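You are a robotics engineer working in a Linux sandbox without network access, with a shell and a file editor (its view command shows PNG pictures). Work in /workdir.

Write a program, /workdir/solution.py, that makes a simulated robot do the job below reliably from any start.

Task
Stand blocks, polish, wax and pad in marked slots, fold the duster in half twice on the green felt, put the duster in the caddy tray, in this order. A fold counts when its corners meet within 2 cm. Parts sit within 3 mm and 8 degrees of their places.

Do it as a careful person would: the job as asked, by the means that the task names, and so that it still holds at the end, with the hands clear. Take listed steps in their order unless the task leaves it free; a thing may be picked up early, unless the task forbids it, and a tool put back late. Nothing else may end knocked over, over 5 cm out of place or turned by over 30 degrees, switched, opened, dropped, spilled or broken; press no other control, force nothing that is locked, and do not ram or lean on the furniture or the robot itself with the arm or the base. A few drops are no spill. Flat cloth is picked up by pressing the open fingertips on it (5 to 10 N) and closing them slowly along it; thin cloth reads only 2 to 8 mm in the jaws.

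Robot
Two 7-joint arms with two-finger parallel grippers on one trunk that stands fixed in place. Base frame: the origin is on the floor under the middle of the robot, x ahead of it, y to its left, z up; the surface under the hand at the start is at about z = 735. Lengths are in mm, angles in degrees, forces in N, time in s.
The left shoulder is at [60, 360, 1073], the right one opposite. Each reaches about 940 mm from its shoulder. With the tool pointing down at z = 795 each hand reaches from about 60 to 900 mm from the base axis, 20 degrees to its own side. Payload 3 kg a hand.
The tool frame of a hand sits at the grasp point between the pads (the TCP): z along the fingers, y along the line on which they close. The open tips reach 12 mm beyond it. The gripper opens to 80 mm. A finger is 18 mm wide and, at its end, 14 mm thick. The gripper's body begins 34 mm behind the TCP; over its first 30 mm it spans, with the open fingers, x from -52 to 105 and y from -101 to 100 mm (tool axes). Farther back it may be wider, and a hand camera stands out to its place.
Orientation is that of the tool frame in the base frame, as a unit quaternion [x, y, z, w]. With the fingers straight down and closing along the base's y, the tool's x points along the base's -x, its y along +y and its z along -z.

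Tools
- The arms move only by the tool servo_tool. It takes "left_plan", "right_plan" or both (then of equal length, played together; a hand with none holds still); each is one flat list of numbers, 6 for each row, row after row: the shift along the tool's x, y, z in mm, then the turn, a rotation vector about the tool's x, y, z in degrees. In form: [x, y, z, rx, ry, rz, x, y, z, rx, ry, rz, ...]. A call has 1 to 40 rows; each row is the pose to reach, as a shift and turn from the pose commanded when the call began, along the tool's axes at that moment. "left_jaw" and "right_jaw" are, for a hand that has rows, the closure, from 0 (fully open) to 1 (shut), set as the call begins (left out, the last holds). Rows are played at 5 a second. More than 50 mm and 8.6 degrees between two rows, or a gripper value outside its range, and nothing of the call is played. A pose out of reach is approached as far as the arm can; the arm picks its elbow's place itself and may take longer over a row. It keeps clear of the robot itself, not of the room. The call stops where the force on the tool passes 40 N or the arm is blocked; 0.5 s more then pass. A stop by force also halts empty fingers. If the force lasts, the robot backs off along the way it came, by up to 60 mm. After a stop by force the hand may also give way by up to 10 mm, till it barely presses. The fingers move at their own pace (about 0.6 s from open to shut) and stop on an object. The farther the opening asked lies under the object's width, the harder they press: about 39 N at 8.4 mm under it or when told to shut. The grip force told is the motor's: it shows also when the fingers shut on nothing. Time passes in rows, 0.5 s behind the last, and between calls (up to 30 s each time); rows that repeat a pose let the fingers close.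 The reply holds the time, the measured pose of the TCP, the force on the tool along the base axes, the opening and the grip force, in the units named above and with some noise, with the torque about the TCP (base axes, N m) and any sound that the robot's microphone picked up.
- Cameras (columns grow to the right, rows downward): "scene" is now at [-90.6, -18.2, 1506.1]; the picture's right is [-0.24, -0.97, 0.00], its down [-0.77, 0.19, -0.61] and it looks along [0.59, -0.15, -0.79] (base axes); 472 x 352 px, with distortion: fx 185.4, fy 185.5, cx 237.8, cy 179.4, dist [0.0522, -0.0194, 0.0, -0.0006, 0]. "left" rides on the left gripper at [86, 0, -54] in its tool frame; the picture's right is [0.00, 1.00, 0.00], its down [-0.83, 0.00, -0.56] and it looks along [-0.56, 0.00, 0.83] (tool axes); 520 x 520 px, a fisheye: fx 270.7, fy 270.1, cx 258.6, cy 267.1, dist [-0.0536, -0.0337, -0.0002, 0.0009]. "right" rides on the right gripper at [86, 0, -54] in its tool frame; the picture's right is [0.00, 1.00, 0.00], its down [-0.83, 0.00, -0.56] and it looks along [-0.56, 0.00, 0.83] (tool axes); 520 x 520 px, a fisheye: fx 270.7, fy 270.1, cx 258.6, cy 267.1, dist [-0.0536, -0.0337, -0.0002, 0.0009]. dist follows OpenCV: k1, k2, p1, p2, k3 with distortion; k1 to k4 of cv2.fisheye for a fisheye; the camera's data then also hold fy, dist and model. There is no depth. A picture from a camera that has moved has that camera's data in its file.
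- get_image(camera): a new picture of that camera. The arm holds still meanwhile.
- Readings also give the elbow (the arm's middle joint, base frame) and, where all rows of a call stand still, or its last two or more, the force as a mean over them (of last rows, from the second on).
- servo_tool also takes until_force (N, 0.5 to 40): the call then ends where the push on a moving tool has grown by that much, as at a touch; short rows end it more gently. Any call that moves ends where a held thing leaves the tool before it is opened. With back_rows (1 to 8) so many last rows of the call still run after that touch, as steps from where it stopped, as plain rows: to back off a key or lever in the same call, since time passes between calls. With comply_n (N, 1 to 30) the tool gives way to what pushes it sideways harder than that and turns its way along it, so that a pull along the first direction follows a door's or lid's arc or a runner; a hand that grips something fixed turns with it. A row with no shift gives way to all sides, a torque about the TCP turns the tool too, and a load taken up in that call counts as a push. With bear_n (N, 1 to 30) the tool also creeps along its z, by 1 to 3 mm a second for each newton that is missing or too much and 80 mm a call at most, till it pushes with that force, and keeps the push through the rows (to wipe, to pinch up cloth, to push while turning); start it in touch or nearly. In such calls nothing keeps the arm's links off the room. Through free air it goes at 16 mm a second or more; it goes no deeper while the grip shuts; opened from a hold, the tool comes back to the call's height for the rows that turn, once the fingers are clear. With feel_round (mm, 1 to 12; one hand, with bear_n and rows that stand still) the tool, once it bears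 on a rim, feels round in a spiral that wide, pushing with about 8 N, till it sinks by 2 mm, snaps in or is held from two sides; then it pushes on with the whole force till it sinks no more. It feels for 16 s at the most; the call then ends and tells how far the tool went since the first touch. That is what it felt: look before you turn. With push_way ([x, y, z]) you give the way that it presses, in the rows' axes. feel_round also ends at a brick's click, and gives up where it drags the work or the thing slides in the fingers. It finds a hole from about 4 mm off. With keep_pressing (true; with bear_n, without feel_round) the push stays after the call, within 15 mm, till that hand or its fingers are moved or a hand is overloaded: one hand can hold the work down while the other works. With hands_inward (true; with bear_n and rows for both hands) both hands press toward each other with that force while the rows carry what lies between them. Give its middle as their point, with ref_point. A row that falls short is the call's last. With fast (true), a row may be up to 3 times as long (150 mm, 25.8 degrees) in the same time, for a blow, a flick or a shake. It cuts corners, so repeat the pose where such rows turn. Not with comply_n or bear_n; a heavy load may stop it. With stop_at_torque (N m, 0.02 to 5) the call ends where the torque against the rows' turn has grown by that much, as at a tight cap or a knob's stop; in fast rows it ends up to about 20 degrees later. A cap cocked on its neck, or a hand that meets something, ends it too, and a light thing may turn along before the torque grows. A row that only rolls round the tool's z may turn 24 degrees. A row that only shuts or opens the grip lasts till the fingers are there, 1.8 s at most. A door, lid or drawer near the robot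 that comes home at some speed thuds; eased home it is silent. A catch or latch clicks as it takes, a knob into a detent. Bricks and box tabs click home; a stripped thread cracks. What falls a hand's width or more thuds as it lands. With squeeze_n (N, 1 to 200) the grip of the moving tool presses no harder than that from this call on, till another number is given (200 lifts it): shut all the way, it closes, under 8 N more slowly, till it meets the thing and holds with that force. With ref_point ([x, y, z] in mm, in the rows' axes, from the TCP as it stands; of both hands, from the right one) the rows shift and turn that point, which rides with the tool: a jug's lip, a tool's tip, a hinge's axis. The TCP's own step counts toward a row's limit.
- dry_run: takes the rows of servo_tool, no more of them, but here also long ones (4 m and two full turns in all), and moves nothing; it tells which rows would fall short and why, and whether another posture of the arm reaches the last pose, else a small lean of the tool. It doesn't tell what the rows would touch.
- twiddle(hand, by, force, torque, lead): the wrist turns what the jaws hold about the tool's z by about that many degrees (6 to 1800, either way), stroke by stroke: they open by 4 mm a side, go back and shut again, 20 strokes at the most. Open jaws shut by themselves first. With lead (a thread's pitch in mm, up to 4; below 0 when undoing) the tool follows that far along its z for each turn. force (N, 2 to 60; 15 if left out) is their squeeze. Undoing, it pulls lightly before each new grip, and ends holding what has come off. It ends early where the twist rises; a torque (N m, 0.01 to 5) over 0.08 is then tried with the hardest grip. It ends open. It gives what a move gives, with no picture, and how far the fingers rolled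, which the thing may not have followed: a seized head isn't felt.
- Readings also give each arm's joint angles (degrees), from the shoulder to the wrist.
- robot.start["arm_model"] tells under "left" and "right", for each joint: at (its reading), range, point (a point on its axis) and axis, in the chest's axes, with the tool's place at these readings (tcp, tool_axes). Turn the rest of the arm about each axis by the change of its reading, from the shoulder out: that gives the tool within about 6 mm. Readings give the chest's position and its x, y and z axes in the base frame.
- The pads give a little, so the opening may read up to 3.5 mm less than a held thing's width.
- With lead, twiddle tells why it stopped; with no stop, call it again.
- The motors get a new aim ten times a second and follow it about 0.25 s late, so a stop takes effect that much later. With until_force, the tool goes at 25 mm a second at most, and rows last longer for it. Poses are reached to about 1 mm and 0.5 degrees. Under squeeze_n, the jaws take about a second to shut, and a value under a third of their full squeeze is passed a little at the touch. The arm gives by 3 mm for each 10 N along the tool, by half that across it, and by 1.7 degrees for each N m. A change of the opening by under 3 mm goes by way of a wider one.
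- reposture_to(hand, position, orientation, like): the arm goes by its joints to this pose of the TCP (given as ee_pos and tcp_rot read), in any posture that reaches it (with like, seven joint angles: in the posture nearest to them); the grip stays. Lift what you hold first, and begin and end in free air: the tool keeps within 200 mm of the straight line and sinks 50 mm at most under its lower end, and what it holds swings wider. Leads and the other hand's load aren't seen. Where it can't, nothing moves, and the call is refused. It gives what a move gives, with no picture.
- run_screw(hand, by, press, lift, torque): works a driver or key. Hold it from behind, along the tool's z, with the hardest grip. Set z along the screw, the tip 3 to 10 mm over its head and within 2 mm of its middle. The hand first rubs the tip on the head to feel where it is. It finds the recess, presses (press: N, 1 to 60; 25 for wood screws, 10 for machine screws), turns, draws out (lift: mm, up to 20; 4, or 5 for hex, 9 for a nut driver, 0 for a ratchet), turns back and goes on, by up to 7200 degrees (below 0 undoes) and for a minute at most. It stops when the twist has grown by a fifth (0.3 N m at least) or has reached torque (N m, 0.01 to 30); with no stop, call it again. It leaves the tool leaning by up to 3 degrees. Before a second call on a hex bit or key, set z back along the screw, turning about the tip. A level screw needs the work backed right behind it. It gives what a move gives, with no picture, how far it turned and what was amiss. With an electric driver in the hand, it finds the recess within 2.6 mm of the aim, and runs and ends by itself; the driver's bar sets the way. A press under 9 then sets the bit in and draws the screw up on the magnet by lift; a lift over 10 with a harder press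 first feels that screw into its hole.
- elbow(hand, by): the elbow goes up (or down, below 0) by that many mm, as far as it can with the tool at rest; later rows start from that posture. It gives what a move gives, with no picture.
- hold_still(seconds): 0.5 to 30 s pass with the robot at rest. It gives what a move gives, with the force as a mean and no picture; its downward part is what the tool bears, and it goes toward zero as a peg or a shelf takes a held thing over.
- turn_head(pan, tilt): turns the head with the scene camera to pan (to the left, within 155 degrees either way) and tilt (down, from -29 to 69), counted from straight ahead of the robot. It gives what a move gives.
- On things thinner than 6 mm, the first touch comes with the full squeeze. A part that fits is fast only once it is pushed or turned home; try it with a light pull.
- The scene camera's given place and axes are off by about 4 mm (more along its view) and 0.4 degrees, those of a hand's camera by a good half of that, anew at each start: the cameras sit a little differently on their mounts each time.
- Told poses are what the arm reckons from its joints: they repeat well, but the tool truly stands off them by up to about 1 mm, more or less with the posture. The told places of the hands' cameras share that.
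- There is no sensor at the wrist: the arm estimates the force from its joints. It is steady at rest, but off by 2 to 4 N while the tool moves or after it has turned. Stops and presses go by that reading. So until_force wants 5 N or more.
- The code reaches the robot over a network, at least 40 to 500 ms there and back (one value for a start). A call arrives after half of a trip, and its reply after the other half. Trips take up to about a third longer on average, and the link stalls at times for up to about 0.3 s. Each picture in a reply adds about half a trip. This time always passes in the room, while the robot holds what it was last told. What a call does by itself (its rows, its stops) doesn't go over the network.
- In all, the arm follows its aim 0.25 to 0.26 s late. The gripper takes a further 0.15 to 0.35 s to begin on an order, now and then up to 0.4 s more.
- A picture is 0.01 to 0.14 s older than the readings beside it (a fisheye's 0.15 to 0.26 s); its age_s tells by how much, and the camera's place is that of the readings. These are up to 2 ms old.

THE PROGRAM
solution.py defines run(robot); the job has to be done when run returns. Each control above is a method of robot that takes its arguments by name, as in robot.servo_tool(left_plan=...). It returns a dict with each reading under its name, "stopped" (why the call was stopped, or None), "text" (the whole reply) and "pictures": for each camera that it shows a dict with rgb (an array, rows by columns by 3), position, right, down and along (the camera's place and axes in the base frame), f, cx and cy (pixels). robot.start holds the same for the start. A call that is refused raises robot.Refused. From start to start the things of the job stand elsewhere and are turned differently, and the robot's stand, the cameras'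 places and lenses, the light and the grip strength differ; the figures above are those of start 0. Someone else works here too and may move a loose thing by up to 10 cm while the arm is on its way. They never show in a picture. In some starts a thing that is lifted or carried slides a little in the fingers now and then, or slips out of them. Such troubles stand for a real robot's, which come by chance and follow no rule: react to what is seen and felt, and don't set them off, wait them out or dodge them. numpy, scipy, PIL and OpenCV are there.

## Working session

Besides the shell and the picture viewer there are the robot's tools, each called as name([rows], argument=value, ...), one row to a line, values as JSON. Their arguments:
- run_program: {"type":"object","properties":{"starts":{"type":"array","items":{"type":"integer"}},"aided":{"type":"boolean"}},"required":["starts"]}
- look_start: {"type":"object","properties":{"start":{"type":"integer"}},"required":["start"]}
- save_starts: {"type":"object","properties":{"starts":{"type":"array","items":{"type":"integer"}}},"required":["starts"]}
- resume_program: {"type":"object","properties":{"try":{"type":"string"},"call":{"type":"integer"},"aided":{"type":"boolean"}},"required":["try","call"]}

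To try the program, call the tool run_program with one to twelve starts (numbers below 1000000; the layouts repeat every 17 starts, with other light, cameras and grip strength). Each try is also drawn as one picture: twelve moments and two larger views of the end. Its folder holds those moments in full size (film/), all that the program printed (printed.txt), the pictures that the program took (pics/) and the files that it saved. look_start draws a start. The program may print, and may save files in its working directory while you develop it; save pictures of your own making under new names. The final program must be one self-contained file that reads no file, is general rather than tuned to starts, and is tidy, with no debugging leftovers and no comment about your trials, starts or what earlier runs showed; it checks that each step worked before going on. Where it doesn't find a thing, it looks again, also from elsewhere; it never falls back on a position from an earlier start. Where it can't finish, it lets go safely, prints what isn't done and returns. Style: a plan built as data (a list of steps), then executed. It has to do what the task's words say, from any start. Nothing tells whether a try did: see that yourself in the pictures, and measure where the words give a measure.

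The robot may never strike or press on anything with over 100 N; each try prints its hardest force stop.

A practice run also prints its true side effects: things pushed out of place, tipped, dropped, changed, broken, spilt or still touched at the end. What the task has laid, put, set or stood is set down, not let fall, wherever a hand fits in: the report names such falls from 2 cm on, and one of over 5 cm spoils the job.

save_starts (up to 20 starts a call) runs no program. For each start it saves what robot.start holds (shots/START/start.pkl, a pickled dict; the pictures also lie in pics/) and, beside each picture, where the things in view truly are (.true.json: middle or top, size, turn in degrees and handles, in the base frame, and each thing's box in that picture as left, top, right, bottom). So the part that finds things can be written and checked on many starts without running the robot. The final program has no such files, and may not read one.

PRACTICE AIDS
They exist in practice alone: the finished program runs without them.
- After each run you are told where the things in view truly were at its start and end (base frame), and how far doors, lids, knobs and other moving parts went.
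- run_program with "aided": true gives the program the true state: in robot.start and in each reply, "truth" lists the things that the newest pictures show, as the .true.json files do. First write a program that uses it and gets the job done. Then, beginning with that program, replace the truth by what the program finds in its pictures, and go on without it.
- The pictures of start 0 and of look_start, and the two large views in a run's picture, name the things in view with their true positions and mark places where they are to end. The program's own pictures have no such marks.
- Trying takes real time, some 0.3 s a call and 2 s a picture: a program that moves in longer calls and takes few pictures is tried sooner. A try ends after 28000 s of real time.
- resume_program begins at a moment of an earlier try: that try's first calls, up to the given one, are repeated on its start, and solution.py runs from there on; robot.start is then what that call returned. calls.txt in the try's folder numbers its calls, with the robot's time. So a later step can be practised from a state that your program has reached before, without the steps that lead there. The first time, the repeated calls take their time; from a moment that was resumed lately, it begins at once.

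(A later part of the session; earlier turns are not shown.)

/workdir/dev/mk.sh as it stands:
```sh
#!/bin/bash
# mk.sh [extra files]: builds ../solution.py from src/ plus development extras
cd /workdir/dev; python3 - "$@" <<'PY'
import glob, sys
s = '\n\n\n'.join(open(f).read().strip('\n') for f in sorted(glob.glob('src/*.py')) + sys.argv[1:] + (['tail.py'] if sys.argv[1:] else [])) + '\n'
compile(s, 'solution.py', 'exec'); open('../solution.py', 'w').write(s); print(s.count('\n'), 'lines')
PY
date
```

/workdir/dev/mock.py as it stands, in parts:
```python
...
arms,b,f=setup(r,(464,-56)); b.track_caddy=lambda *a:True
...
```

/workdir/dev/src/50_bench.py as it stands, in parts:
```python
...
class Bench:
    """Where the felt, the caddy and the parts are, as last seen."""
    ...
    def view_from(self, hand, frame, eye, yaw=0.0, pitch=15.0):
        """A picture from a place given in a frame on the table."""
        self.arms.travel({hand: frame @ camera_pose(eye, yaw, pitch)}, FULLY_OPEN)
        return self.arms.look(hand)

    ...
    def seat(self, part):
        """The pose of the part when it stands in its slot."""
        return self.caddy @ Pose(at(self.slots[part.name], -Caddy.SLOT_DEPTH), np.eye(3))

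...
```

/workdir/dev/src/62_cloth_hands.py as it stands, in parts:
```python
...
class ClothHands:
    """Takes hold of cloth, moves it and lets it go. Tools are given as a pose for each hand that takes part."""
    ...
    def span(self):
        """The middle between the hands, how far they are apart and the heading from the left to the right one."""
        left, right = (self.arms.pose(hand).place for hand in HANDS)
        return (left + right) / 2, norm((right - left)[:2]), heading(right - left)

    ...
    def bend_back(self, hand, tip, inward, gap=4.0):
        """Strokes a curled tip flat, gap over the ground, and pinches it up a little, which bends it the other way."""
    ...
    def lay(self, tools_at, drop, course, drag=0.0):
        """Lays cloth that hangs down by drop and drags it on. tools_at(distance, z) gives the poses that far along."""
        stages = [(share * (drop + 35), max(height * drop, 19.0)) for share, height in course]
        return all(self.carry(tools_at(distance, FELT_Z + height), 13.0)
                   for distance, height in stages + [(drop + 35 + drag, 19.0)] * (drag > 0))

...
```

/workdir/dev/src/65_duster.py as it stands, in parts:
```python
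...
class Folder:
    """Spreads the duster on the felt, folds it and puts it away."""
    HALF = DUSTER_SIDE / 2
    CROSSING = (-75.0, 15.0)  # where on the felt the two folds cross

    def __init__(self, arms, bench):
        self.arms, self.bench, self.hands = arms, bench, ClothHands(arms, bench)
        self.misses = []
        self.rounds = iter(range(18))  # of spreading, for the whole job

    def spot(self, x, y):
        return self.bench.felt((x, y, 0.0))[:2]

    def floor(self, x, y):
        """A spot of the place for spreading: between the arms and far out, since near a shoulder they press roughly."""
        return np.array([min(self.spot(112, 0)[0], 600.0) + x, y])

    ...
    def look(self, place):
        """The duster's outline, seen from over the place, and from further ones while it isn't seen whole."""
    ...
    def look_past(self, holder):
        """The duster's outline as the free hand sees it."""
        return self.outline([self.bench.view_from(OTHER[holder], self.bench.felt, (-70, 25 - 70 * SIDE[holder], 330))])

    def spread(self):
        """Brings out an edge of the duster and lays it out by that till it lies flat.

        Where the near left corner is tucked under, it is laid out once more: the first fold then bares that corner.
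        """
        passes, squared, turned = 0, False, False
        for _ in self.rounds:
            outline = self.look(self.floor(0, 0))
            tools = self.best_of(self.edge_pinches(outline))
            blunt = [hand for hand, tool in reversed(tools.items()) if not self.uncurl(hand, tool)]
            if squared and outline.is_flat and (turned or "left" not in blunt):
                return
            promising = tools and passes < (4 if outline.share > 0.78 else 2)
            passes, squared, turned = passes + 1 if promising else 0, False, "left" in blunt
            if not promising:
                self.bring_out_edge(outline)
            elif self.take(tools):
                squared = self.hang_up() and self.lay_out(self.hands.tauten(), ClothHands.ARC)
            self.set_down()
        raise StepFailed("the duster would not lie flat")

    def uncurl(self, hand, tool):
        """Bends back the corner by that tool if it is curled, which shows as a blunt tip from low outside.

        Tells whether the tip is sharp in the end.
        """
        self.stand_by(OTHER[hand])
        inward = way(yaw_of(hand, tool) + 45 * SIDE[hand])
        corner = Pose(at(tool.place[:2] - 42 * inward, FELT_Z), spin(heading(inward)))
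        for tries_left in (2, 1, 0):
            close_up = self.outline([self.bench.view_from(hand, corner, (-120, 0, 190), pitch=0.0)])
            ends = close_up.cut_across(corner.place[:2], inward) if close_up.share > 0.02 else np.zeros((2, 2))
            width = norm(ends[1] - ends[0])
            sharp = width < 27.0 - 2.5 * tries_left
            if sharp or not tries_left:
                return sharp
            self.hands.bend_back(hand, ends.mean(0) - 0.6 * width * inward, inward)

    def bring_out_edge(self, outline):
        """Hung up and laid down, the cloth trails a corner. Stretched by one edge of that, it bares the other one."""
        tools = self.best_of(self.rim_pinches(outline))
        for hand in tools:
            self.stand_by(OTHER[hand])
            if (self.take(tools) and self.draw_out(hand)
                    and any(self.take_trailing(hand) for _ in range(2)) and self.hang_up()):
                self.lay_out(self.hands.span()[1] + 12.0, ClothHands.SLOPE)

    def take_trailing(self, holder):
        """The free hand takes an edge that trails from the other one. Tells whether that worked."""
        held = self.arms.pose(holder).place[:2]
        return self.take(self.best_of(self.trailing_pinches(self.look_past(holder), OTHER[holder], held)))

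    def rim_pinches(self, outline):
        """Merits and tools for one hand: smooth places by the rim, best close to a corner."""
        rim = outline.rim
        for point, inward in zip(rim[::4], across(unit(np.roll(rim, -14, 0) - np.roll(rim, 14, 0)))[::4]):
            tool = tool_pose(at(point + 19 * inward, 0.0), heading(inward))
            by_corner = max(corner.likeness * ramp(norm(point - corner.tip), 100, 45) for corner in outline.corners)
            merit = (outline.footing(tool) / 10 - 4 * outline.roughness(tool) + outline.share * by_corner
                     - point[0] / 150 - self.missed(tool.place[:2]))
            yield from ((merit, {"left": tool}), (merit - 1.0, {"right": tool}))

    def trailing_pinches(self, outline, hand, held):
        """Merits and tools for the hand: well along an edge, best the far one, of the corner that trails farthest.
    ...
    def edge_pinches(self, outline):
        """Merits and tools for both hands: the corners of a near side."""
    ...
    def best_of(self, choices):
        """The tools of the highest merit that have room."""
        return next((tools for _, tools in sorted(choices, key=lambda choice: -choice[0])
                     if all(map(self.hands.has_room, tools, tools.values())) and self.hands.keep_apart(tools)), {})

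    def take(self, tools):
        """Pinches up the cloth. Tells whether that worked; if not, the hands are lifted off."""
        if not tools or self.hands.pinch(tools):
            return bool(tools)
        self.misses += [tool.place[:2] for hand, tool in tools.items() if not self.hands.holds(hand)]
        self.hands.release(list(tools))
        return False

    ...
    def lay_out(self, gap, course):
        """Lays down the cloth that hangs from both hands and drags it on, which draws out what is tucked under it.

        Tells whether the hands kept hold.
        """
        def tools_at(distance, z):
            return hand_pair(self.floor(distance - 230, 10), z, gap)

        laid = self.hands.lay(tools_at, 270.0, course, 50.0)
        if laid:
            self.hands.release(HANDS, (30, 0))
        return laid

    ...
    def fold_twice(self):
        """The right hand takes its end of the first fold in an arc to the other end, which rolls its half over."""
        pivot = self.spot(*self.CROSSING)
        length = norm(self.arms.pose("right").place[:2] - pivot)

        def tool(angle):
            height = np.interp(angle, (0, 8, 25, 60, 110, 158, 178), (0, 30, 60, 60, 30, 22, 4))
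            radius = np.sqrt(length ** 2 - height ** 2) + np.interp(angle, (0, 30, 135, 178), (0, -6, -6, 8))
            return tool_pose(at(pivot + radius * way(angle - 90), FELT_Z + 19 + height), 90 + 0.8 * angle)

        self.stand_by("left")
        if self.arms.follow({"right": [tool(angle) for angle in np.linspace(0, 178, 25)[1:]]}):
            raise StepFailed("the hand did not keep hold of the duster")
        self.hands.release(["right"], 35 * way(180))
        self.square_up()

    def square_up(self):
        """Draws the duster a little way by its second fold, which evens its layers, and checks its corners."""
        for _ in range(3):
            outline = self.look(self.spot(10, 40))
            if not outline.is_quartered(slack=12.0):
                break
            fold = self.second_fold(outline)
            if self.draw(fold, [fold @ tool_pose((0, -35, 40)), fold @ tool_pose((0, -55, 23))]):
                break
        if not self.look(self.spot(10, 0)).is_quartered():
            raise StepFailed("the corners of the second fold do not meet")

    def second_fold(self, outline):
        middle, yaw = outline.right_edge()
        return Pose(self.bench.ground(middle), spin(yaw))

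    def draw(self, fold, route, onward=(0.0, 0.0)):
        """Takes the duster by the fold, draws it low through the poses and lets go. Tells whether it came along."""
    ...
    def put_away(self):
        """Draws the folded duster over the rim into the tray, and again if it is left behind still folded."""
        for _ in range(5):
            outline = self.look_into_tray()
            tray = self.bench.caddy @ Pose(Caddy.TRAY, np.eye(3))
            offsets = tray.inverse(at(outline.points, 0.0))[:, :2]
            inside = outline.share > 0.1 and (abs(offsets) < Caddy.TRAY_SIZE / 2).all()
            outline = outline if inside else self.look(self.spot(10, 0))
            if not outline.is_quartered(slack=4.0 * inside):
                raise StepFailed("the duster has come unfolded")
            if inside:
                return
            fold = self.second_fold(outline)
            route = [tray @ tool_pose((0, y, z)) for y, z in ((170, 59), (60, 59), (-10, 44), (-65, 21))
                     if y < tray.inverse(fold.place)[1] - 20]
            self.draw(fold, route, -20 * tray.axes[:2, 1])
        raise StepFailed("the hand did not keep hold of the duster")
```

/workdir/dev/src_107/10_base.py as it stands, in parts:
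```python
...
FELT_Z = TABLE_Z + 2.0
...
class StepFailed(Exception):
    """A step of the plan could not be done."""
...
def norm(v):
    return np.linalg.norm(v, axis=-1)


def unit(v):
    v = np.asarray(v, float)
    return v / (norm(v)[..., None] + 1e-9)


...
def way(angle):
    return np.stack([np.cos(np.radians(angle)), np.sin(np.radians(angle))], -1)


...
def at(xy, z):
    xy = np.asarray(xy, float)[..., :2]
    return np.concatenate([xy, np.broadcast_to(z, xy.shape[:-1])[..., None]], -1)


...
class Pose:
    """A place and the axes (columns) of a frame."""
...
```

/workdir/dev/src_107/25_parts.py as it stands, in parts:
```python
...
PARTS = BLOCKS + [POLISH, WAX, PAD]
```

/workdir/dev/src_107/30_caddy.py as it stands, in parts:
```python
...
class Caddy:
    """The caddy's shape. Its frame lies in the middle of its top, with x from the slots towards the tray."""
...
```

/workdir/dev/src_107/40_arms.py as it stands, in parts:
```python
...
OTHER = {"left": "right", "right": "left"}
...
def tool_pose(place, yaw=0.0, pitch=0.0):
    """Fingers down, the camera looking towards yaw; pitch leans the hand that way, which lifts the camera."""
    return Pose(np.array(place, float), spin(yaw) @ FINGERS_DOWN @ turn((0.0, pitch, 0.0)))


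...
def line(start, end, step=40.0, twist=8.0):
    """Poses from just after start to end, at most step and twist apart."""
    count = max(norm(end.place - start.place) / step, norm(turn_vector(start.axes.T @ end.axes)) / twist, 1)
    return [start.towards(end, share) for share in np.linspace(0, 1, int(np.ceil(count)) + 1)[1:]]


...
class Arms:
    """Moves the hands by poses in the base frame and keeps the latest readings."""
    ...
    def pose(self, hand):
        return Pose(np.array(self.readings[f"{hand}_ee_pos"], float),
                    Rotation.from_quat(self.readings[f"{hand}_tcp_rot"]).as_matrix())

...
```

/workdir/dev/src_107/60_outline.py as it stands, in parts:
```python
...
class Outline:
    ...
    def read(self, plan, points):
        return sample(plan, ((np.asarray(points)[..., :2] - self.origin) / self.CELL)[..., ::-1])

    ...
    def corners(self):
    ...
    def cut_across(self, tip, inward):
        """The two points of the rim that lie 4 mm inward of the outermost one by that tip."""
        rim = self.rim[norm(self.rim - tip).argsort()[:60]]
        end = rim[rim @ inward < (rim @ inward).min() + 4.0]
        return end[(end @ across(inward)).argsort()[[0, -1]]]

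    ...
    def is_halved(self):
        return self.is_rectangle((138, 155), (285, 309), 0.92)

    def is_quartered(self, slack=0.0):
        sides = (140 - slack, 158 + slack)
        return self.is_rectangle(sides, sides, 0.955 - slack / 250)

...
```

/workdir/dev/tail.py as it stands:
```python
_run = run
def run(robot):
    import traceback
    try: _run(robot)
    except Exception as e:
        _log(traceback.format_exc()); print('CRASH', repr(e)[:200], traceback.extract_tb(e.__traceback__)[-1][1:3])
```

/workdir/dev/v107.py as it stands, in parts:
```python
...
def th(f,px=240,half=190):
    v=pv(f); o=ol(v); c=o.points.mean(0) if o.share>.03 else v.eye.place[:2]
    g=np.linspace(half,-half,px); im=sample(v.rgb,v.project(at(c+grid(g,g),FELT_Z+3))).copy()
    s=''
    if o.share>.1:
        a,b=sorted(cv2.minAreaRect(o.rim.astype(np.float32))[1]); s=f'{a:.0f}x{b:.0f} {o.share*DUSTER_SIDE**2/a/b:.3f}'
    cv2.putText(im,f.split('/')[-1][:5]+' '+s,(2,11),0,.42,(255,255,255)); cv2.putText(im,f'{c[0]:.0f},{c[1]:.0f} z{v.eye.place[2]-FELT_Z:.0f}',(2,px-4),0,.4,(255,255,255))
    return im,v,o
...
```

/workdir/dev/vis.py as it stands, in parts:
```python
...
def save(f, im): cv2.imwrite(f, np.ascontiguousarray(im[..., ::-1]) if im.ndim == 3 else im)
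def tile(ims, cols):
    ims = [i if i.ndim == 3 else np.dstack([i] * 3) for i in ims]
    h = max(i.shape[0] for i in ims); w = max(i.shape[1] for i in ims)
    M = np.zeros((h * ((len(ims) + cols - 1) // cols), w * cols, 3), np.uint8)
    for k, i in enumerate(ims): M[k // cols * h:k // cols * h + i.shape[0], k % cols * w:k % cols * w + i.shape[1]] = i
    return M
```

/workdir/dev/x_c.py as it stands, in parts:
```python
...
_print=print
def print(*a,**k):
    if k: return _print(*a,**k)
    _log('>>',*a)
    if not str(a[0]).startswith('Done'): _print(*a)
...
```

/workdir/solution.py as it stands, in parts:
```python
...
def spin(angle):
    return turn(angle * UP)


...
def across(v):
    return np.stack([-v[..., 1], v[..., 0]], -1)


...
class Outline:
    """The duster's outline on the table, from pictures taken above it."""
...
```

View /tmp/v112.png

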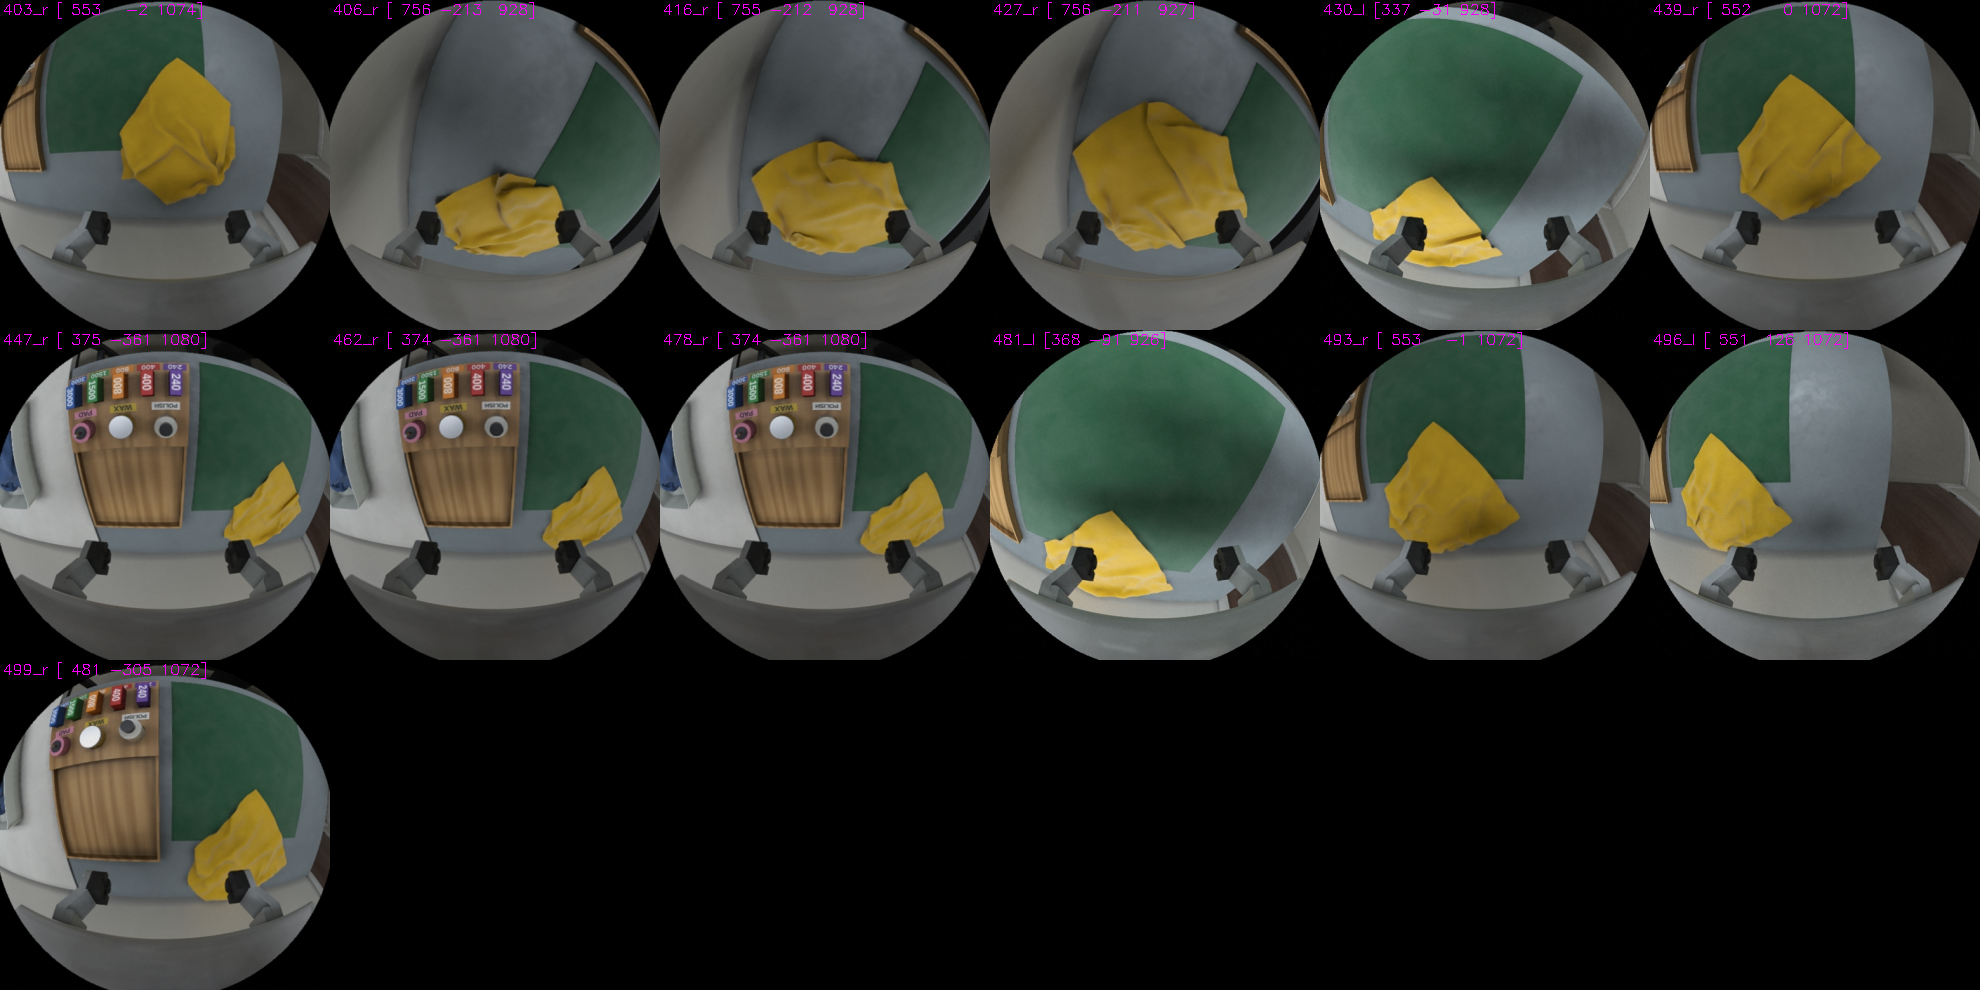

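```bash
cd /workdir/dev; cat > e108.py <<'E'
import re
def rep(f,a,b):
    s=open(f).read(); assert s.count(a)==1,(a,s.count(a)); open(f,'w').write(s.replace(a,b))
D='src/65_duster.py'; O='src/60_outline.py'
rep(D,'''where on the felt the two folds cross
''','''where on the felt the two folds cross
    # The way of the second fold, as y and z over the felt, when the folded duster is hung up by it and laid down again.
    HANG_OUT = ((10, 130), (60, 165), (175, 160), (106, 135), (48, 101), (9, 56), (-7, 23), (-40, 23))
    PATIENCE = 1800.0  # the time after which no further round of spreading is begun
''')
rep(D,'''        self.rounds = iter(range(18))  # of spreading, for the whole job
''','''        self.loose = way(180)  # towards the duster's free corners; the longer, the surer
''')
rep(D,'''        for _ in self.rounds:
            outline = self.look(self.floor(0, 0))
            tools = self.best_of(self.edge_pinches(outline))
            blunt = [hand for hand, tool in reversed(tools.items()) if not self.uncurl(hand, tool)]
            if squared and outline.is_flat and (turned or "left" not in blunt):
                return
            promising = tools and passes < (4 if outline.share > 0.78 else 2)
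            passes, squared, turned = passes + 1 if promising else 0, False, "left" in blunt
''','''        while self.arms.readings["time"] < self.PATIENCE:
            outline = self.look(self.floor(0, 0))
            tools = self.best_of(self.edge_pinches(outline))
            tips = {hand: self.uncurl(hand, tool) for hand, tool in reversed(tools.items())}
            tucked = tips.get("left") == "blunt"
            if squared and outline.is_flat and (turned or not tucked):
                return
            if any(tip != "untouched" for tip in tips.values()):
                outline = self.look(self.floor(0, 0))
                tools = self.best_of(self.edge_pinches(outline))
            promising = tools and passes < (4 if outline.share > 0.78 else 2)
            passes, squared, turned = passes + 1 if promising else 0, False, tucked
''')
rep(D,'''        Tells whether the tip is sharp in the end.
''','''        Tells how it leaves the tip: "untouched", "mended" or "blunt".
''')
rep(D,'''        for tries_left in (2, 1, 0):
            close_up = self.outline([self.bench.view_from(hand, corner, (-120, 0, 190), pitch=0.0)])
            ends = close_up.cut_across(corner.place[:2], inward) if close_up.share > 0.02 else np.zeros((2, 2))
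            width = norm(ends[1] - ends[0])
            sharp = width < 27.0 - 2.5 * tries_left
            if sharp or not tries_left:
                return sharp
            self.hands.bend_back(hand, ends.mean(0) - 0.6 * width * inward, inward)
''','''        for strokes in range(3):
            view = self.bench.view_from(hand, corner, (-120, 0, 190), pitch=0.0)
            close_up = self.outline([view])
            in_sight = close_up.share > 0.02 and norm(view.eye.place - corner.place) < 260
            ends = close_up.cut_across(corner.place[:2], inward) if in_sight else np.zeros((2, 2))
            width = norm(ends[1] - ends[0])
            if width < 22.0 + 2.5 * strokes:
                return "mended" if strokes else "untouched"
            if strokes < 2:
                self.hands.bend_back(hand, ends.mean(0) - 0.6 * width * inward, inward)
        return "blunt"
''')
rep(D,'''                self.lay_out(self.hands.span()[1] + 12.0, ClothHands.SLOPE)
''','''                self.lay_out(self.hands.span()[1] + 12.0, ClothHands.SLOPE)
''')
rep(D,'''        held = self.arms.pose(holder).place[:2]
        return self.take(self.best_of(self.trailing_pinches(self.look_past(holder), OTHER[holder], held)))
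''','''        held, outline = self.arms.pose(holder).place[:2], self.look_past(holder)
        self.loose = 2 * unit((outline.points - held).sum(0))
        return self.take(self.best_of(self.trailing_pinches(outline, OTHER[holder], held)))
''')
rep(D,'''                     - point[0] / 150 - self.missed''','''                     + point @ self.loose / 150 - self.missed''')
rep(D,'''        laid = self.hands.lay(tools_at, 270.0, course, 50.0)
''','''        self.loose = way(180)
        laid = self.hands.lay(tools_at, 270.0, course, 50.0)
''')
rep(D,'(0, 8, 25, 60, 110, 158, 178)','(0, 8, 25, 60, 110, 158, 177)')
rep(D,'(0, 30, 135, 178), (0, -6, -6, 8)','(0, 30, 135, 177), (0, -6, -6, 9.5)')
rep(D,'np.linspace(0, 178, 25)','np.linspace(0, 177, 25)')
rep(D,'''        self.square_up()
''','''        self.loose = 3 * way(45)
        self.square_up()
''')
rep(D,'''which evens its layers, and checks its corners."""
        for _ in range(3):
            outline = self.look(self.spot(10, 40))
            if not outline.is_quartered(slack=12.0):
                break
            fold = self.second_fold(outline)
            if self.draw(fold, [fold @ tool_pose((0, -35, 40)), fold @ tool_pose((0, -55, 23))]):
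                break
        if not self.look(self.spot(10, 0)).is_quartered():
            raise StepFailed("the corners of the second fold do not meet")
''','''which evens its layers, and checks its corners.

        While they are off, it is hung up by that fold, so that pleats can drop out, and laid down again.
        """
        outline, drawn = self.look(self.spot(10, 40)), False
        for _ in range(3):
            if not outline.is_quartered(slack=16.0):
                break
            fold = self.second_fold(outline)
            frame, route = (self.bench.felt, self.HANG_OUT) if drawn else (fold, ((-35, 40), (-55, 23)))
            drawn |= self.draw(fold, [frame @ tool_pose((0, y, z)) for y, z in route])
            outline = self.look(self.spot(10, 0))
            if drawn and outline.is_quartered():
                return
        raise StepFailed("the corners of the second fold do not meet")
''')
rep(D,'slack=4.0 * inside','slack=6.0 if inside else 3.0')
rep(O,'(285, 309), 0.92)','(285, 310), 0.935)')
rep(O,'0.955 - slack / 250','0.96 - slack / 250')
E
python3 e108.py && grep -n "^def unit" -A4 src/*.py; grep -n "self.felt *=\|self.felt," src/*.py; grep -n "readings *=\|readings.update" src/*.py; ./mk.sh dbg.py x_c.py; timeout 100 python3 mock.py 1 2>&1 | grep -a ">>\|Error\|Traceback\|line " | cut -c1-150 | tail -14; cat mock2.py | head -40
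```

```text
src/10_base.py:44:def unit(v):
src/10_base.py-45-    v = np.asarray(v, float)
src/10_base.py-46-    return v / (norm(v)[..., None] + 1e-9)
src/10_base.py-47-
src/10_base.py-48-
src/50_bench.py:57:        self.felt = self.caddy = None
src/50_bench.py:73:            self.felt, self.caddy = find_felt(views), Caddy.find(views)
src/50_bench.py:97:        on_felt, on_caddy = (frame.inverse(at(points, 0.0))[..., :2] for frame in (self.felt, self.caddy))
src/50_bench.py:166:                views.append(self.view_from(hand, self.felt, eye))
src/40_arms.py:89:        self.readings = dict(robot.start)
src/40_arms.py:114:        self.readings.update(reply)
src/40_arms.py:202:            self.readings.update(self.robot.reposture_to(
2436 lines
"""smoke test of the parts stage"""
import sys; sys.argv=['','1']
src=open('/workdir/dev/mock.py').read(); exec(src[:src.index('arms,b,f=setup')])
S=pickle.load(open('/tmp/sets.pkl','rb'))
for i in (25,24,22,13,18):
    s=S[i]; arms=Arms(r); b=Bench(arms); b.felt=Pose(s['felt'][0],turn(s['felt'][1])); b.caddy=Pose(s['caddy'][0],turn(s['caddy'][1]))
    b.slots=dict(zip([p.name for p in PARTS],Caddy.SLOTS+[h for h,_ in Caddy.HOLES])); b.poses={p:b.seat(p) for p in PARTS if p.name in s['seated']}
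    part=next(p for p in PARTS if p.name==s['odd'][0]); st=Stander(arms,b)
    views=[_v(None,None,dict(rr=pickle.load(open(f,'rb')))) for f in s['files']]
    pose,sc=b.hunt(part,views,b.spots(b.felt.place,360,520)); b.poses[part]=pose
    gs=sorted(st.grasps(part),key=lambda g:-g[0]); print(i,sc,len(gs),[(round(m),_fmt(g)) for m,g in gs[:2]])
    v=min(views,key=lambda v:norm(v.eye.place-pose.place)); b.recheck_around(part,v); print('  recheck',part in b.poses); b.poses[part]=pose
    b.recheck=lambda *a:None
    if gs:
        st.is_holding=lambda g:True; st.set_aside(part,gs[0][1]); st.leave_in_slot(part,gs[0][1]); b.poses[part]=pose; st.insert(part,gs[0][1]); b.poses[part]=pose
    st.grasps=lambda p:[]; arms.touch=lambda *a:False; st.nudge(part); print('  nudged',arms.pose('right').place-pose(part.middle*UP))
b.survey()
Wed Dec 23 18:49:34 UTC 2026
```

```bash
cd /workdir/dev; cat mock.py | cut -c1-220; timeout 100 python3 mock.py 1 2>&1 | tail -12 | cut -c1-200; cat > t108.py <<'E'
from v107 import *
class R: start={'time':0}
ims=[]
for s,n,felt,loose in ((107,'434',(503,-52),3*way(45)),(107,'782',(503,-52),3*way(45)),(112,'362',(446,-100),3*way(45)),(108,'409',(503,-52),3*way(45)),(107,'818',(503,-52),2*way(-90)),(107,'894',(503,-52),2*way(-90)),(107,'920',(503,-52),2*way(-90)),(108,'259',(503,-52),2*way(-90))):
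    arms=Arms.__new__(Arms); arms.opening=lambda h:80; b=Bench(arms)
    b.felt=Pose(at(felt,FELT_Z),np.eye(3)); b.caddy=Pose(at(np.add(felt,(28,-330)),Caddy.TOP_Z),np.eye(3))
    b.slots=dict(zip([p.name for p in PARTS],Caddy.SLOTS+[h for h,_ in Caddy.HOLES])); b.poses={p:b.seat(p) for p in PARTS}
    f=Folder(arms,b); im,v,o=th(f'/workdir/runs/107_start{s}/pics/{n}_right.png',300,150); c=o.points.mean(0)
    for l,col in ((way(180),(255,0,0)),(loose,(0,0,255))):
        f.loose=l; t=f.best_of(f.rim_pinches(o)); print(n,list(t))
        for tool in t.values():
            q=[tuple(map(int,(150-(tool((0,y,0))[:2]-c))[::-1])) for y in (-29,29)]; cv2.line(im,*q,col,2)
    ims.append(im)
save('/tmp/t108.png',tile(ims,4))
E
python3 t108.py
```

```text
"""smoke test: replays stored pictures against a kinematic stand-in for the robot, to catch crashes in the cloth stage"""
import sys,glob,os,pickle,numpy as np,re
os.makedirs('/tmp/mock',exist_ok=True); os.chdir('/tmp/mock')
exec(compile(open('/workdir/solution.py').read(),'solution.py','exec'))
d='/workdir/runs/058_start45/'
def P(n): return pickle.load(open(glob.glob(d+'p%03d_*'%n)[0],'rb'))
class R:
    class Refused(Exception): pass
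    def __init__(s,seq): s.seq=list(seq); s.start=P(174); s.r=dict(s.start); s.r.pop('pictures'); s.r.update(stopped=None,text=''); s.last=174; s.rng=np.random.default_rng(int(sys.argv[1]))
    def get_image(s,camera):
        if sys._getframe(2).f_code.co_name!='_see': s.last=s.seq.pop(0) if s.seq else s.rng.choice([174,190,211,234,255,282])
        r=P(s.last); return dict(pictures={camera:next(iter(r['pictures'].values()))},truth=r['truth'],rr=r)
    def servo_tool(s,**o):
        for h in HANDS:
            if h+'_plan' in o:
                rows=np.reshape(o[h+'_plan'],(-1,6)); assert len(rows)<=40
                ps=[Pose(np.zeros(3),np.eye(3))]+[Pose(r[:3],turn(r[3:])) for r in rows]
                for a,b in zip(ps,ps[1:]): assert norm(b.place-a.place)<=50 and norm(turn_vector(a.axes.T@b.axes))<=8.6,(o.keys(),rows)
                p=Pose(np.array(s.r[h+'_ee_pos']),Rotation.from_quat(s.r[h+'_tcp_rot']).as_matrix())@ps[len(ps)//3 if 'until_force' in o else -1]
                s.r[h+'_ee_pos']=p.place; s.r[h+'_tcp_rot']=Rotation.from_matrix(p.axes).as_quat()
                if h+'_jaw' in o: s.r[h+'_width']=80*(1-o[h+'_jaw']) or s.rng.choice([0,2.,7.],p=[.15,.75,.1])
        s.r['time']+=.1; return dict(s.r)
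    def reposture_to(s,hand,position,orientation,like): s.r.update({hand+'_ee_pos':position,hand+'_tcp_rot':orientation}); return dict(s.r)
    def dry_run(s,**o): return dict(text='every row is in reach')
r=R([174,174,190,211,234,234,255,255,282]); r.r['right_joint angles'][2]=90
def _v(self,camera,rep):
    q=rep['rr']; c=next(iter(q['pictures'])); return View(q['pictures'][c],Pose(np.array(q[c+'_ee_pos']),Rotation.from_quat(q[c+'_tcp_rot']).as_matrix()),80.,q['fix'])
Arms.view=_v
arms,b,f=setup(r,(464,-56)); b.track_caddy=lambda *a:True
for st in build_plan(b,Stander(arms,b),f)[5:]:
    try: st.action(); _print('ok',st.name)
    except StepFailed as e: _print('failed',st.name,e); f.set_down()
ok spread the duster on the felt
ok fold the duster in half
failed fold the duster in half again the corners of the second fold do not meet
failed put the duster in the tray the duster has come unfolded
434 ['left']
434 ['left']
782 ['left']
782 ['left']
362 ['left']
362 ['left']
409 ['left']
409 ['left']
818 ['left']
818 ['left']
894 ['left']
894 ['left']
920 ['left']
920 ['left']
259 ['left']
259 ['left']
```

View /tmp/t108.png

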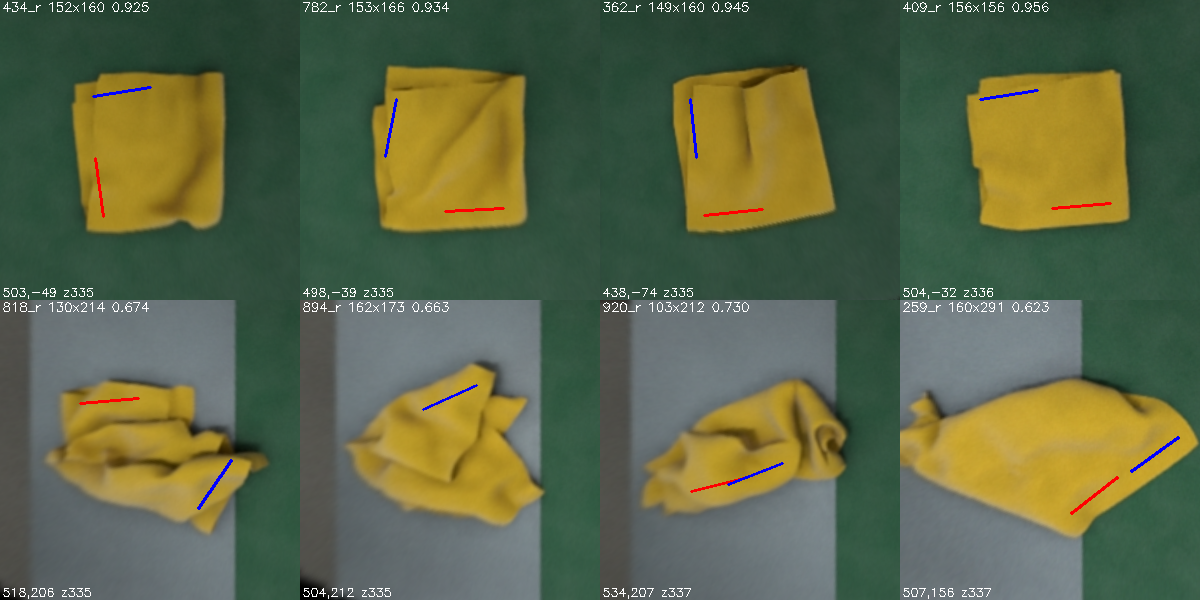

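```bash
cd /workdir/dev; sed -i 's/PATIENCE = 1800.0/PATIENCE = 1900.0/' src/65_duster.py; ./mk.sh dbg.py x_c.py; cat > mock3.py <<'E'
import sys; sys.argv=['','2']
src=open('/workdir/dev/mock.py').read(); exec(src[:src.index('for st in build_plan')])
Outline.is_quartered=lambda s,slack=0.0: slack>0
f.second_fold=lambda o: Pose(at(f.spot(0,-45),FELT_Z),spin(3))
try: f.square_up()
except StepFailed as e: _print('failed',e)
_c=Outline.cut_across; Outline.cut_across=lambda s,t,i: np.array([t-15*across(i),t+15*across(i)])
f.PATIENCE=arms.readings['time']+12
try: f.spread(); _print('spread ok')
except StepFailed as e: _print('failed',e)
E
python3 mock3.py 2>&1 | tail -8 | cut -c1-200; grep -ac "carry_along\|bend_back" /tmp/mock/*.txt; grep -a "carry_along" /tmp/mock/*.txt | tail -3; ./mk.sh; cd ..; awk 'length>120' solution.py | wc -l; python3 -m pyflakes solution.py 2>&1 | head -3; python3 -c "import solution"; diff dev/sol_107.py solution.py | grep '^>' | cut -c1-130; cp solution.py dev/sol_108.py; cp -r dev/src dev/src_108
```

```text
2436 lines
failed the duster is nowhere to be seen
failed the duster would not lie flat
1
[22 331s w0] carry_along True 
2292 lines
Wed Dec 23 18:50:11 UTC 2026
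0
python3.13: No module named pyflakes
>         return self.is_rectangle((138, 155), (285, 310), 0.935)
>         return self.is_rectangle(sides, sides, 0.96 - slack / 250)
>     # The way of the second fold, as y and z over the felt, when the folded duster is hung up by it and laid down again.
>     HANG_OUT = ((10, 130), (60, 165), (175, 160), (106, 135), (48, 101), (9, 56), (-7, 23), (-40, 23))
>     PATIENCE = 1900.0  # the time after which no further round of spreading is begun
>         self.loose = way(180)  # towards the duster's free corners; the longer, the surer
>         while self.arms.readings["time"] < self.PATIENCE:
>             tips = {hand: self.uncurl(hand, tool) for hand, tool in reversed(tools.items())}
>             tucked = tips.get("left") == "blunt"
>             if squared and outline.is_flat and (turned or not tucked):
>             if any(tip != "untouched" for tip in tips.values()):
>                 outline = self.look(self.floor(0, 0))
>                 tools = self.best_of(self.edge_pinches(outline))
>             passes, squared, turned = passes + 1 if promising else 0, False, tucked
>         Tells how it leaves the tip: "untouched", "mended" or "blunt".
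>         for strokes in range(3):
>             view = self.bench.view_from(hand, corner, (-120, 0, 190), pitch=0.0)
>             close_up = self.outline([view])
>             in_sight = close_up.share > 0.02 and norm(view.eye.place - corner.place) < 260
>             ends = close_up.cut_across(corner.place[:2], inward) if in_sight else np.zeros((2, 2))
>             if width < 22.0 + 2.5 * strokes:
>                 return "mended" if strokes else "untouched"
>             if strokes < 2:
>                 self.hands.bend_back(hand, ends.mean(0) - 0.6 * width * inward, inward)
>         return "blunt"
>         held, outline = self.arms.pose(holder).place[:2], self.look_past(holder)
>         self.loose = 2 * unit((outline.points - held).sum(0))
>         return self.take(self.best_of(self.trailing_pinches(outline, OTHER[holder], held)))
>                      + point @ self.loose / 150 - self.missed(tool.place[:2]))
>         self.loose = way(180)
>             height = np.interp(angle, (0, 8, 25, 60, 110, 158, 177), (0, 30, 60, 60, 30, 22, 4))
>             radius = np.sqrt(length ** 2 - height ** 2) + np.interp(angle, (0, 30, 135, 177), (0, -6, -6, 9.5))
>         if self.arms.follow({"right": [tool(angle) for angle in np.linspace(0, 177, 25)[1:]]}):
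>         self.loose = 3 * way(45)
>         """Draws the duster a little way by its second fold, which evens its layers, and checks its corners.
> 
>         While they are off, it is hung up by that fold, so that pleats can drop out, and laid down again.
>         """
>         outline, drawn = self.look(self.spot(10, 40)), False
>             if not outline.is_quartered(slack=16.0):
>             frame, route = (self.bench.felt, self.HANG_OUT) if drawn else (fold, ((-35, 40), (-55, 23)))
>             drawn |= self.draw(fold, [frame @ tool_pose((0, y, z)) for y, z in route])
>             outline = self.look(self.spot(10, 0))
>             if drawn and outline.is_quartered():
>                 return
>         raise StepFailed("the corners of the second fold do not meet")
>             if not outline.is_quartered(slack=6.0 if inside else 3.0):
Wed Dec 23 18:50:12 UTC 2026
```

```bash
cd /workdir/dev; ./mk.sh dbg.py x_c.py; cat > mock3.py <<'E'
import sys; sys.argv=['','3']
src=open('/workdir/dev/mock.py').read(); exec(src[:src.index('for st in build_plan')])
Outline.is_quartered=lambda s,slack=0.0: slack>0
o=f.look(f.floor(0,0)); f.look=lambda p:o
f.second_fold=lambda o: Pose(at(f.spot(0,-45),FELT_Z),spin(3))
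ca=ClothHands.carry_along
def c2(s,h,r): _print([tuple((t.place-b.felt.place).round().astype(int).tolist()) for t in r]); return ca(s,h,r)
ClothHands.carry_along=c2
try: f.square_up()
except StepFailed as e: _print('failed',e)
class V: pass
v=V(); v.eye=Pose(np.array([500.,0,900]),np.eye(3)); b.view_from=lambda *a,**k:v; f.outline=lambda v:o
for ws in ([10],[30,10],[30,30,30]):
    it=iter(ws); Outline.cut_across=lambda s,t,i: t+np.outer((-.5,.5),across(i))*next(it)
    _print(f.uncurl('left',tool_pose((560,100,0),-90)))
E
python3 mock3.py 2>&1 | tail -8 | cut -c1-220; ./mk.sh; cmp ../solution.py sol_108.py && echo clean
```

```text
2436 lines
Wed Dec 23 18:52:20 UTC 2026
[(1, -55, 48), (2, -80, 40), (3, -100, 23)]
[(1, -55, 48), (0, 10, 130), (0, 60, 165), (0, 175, 160), (0, 106, 135), (0, 48, 101), (0, 9, 56), (0, -7, 23), (0, -40, 23)]
failed the corners of the second fold do not meet
untouched
mended
blunt
2292 lines
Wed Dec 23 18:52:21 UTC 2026
clean
```

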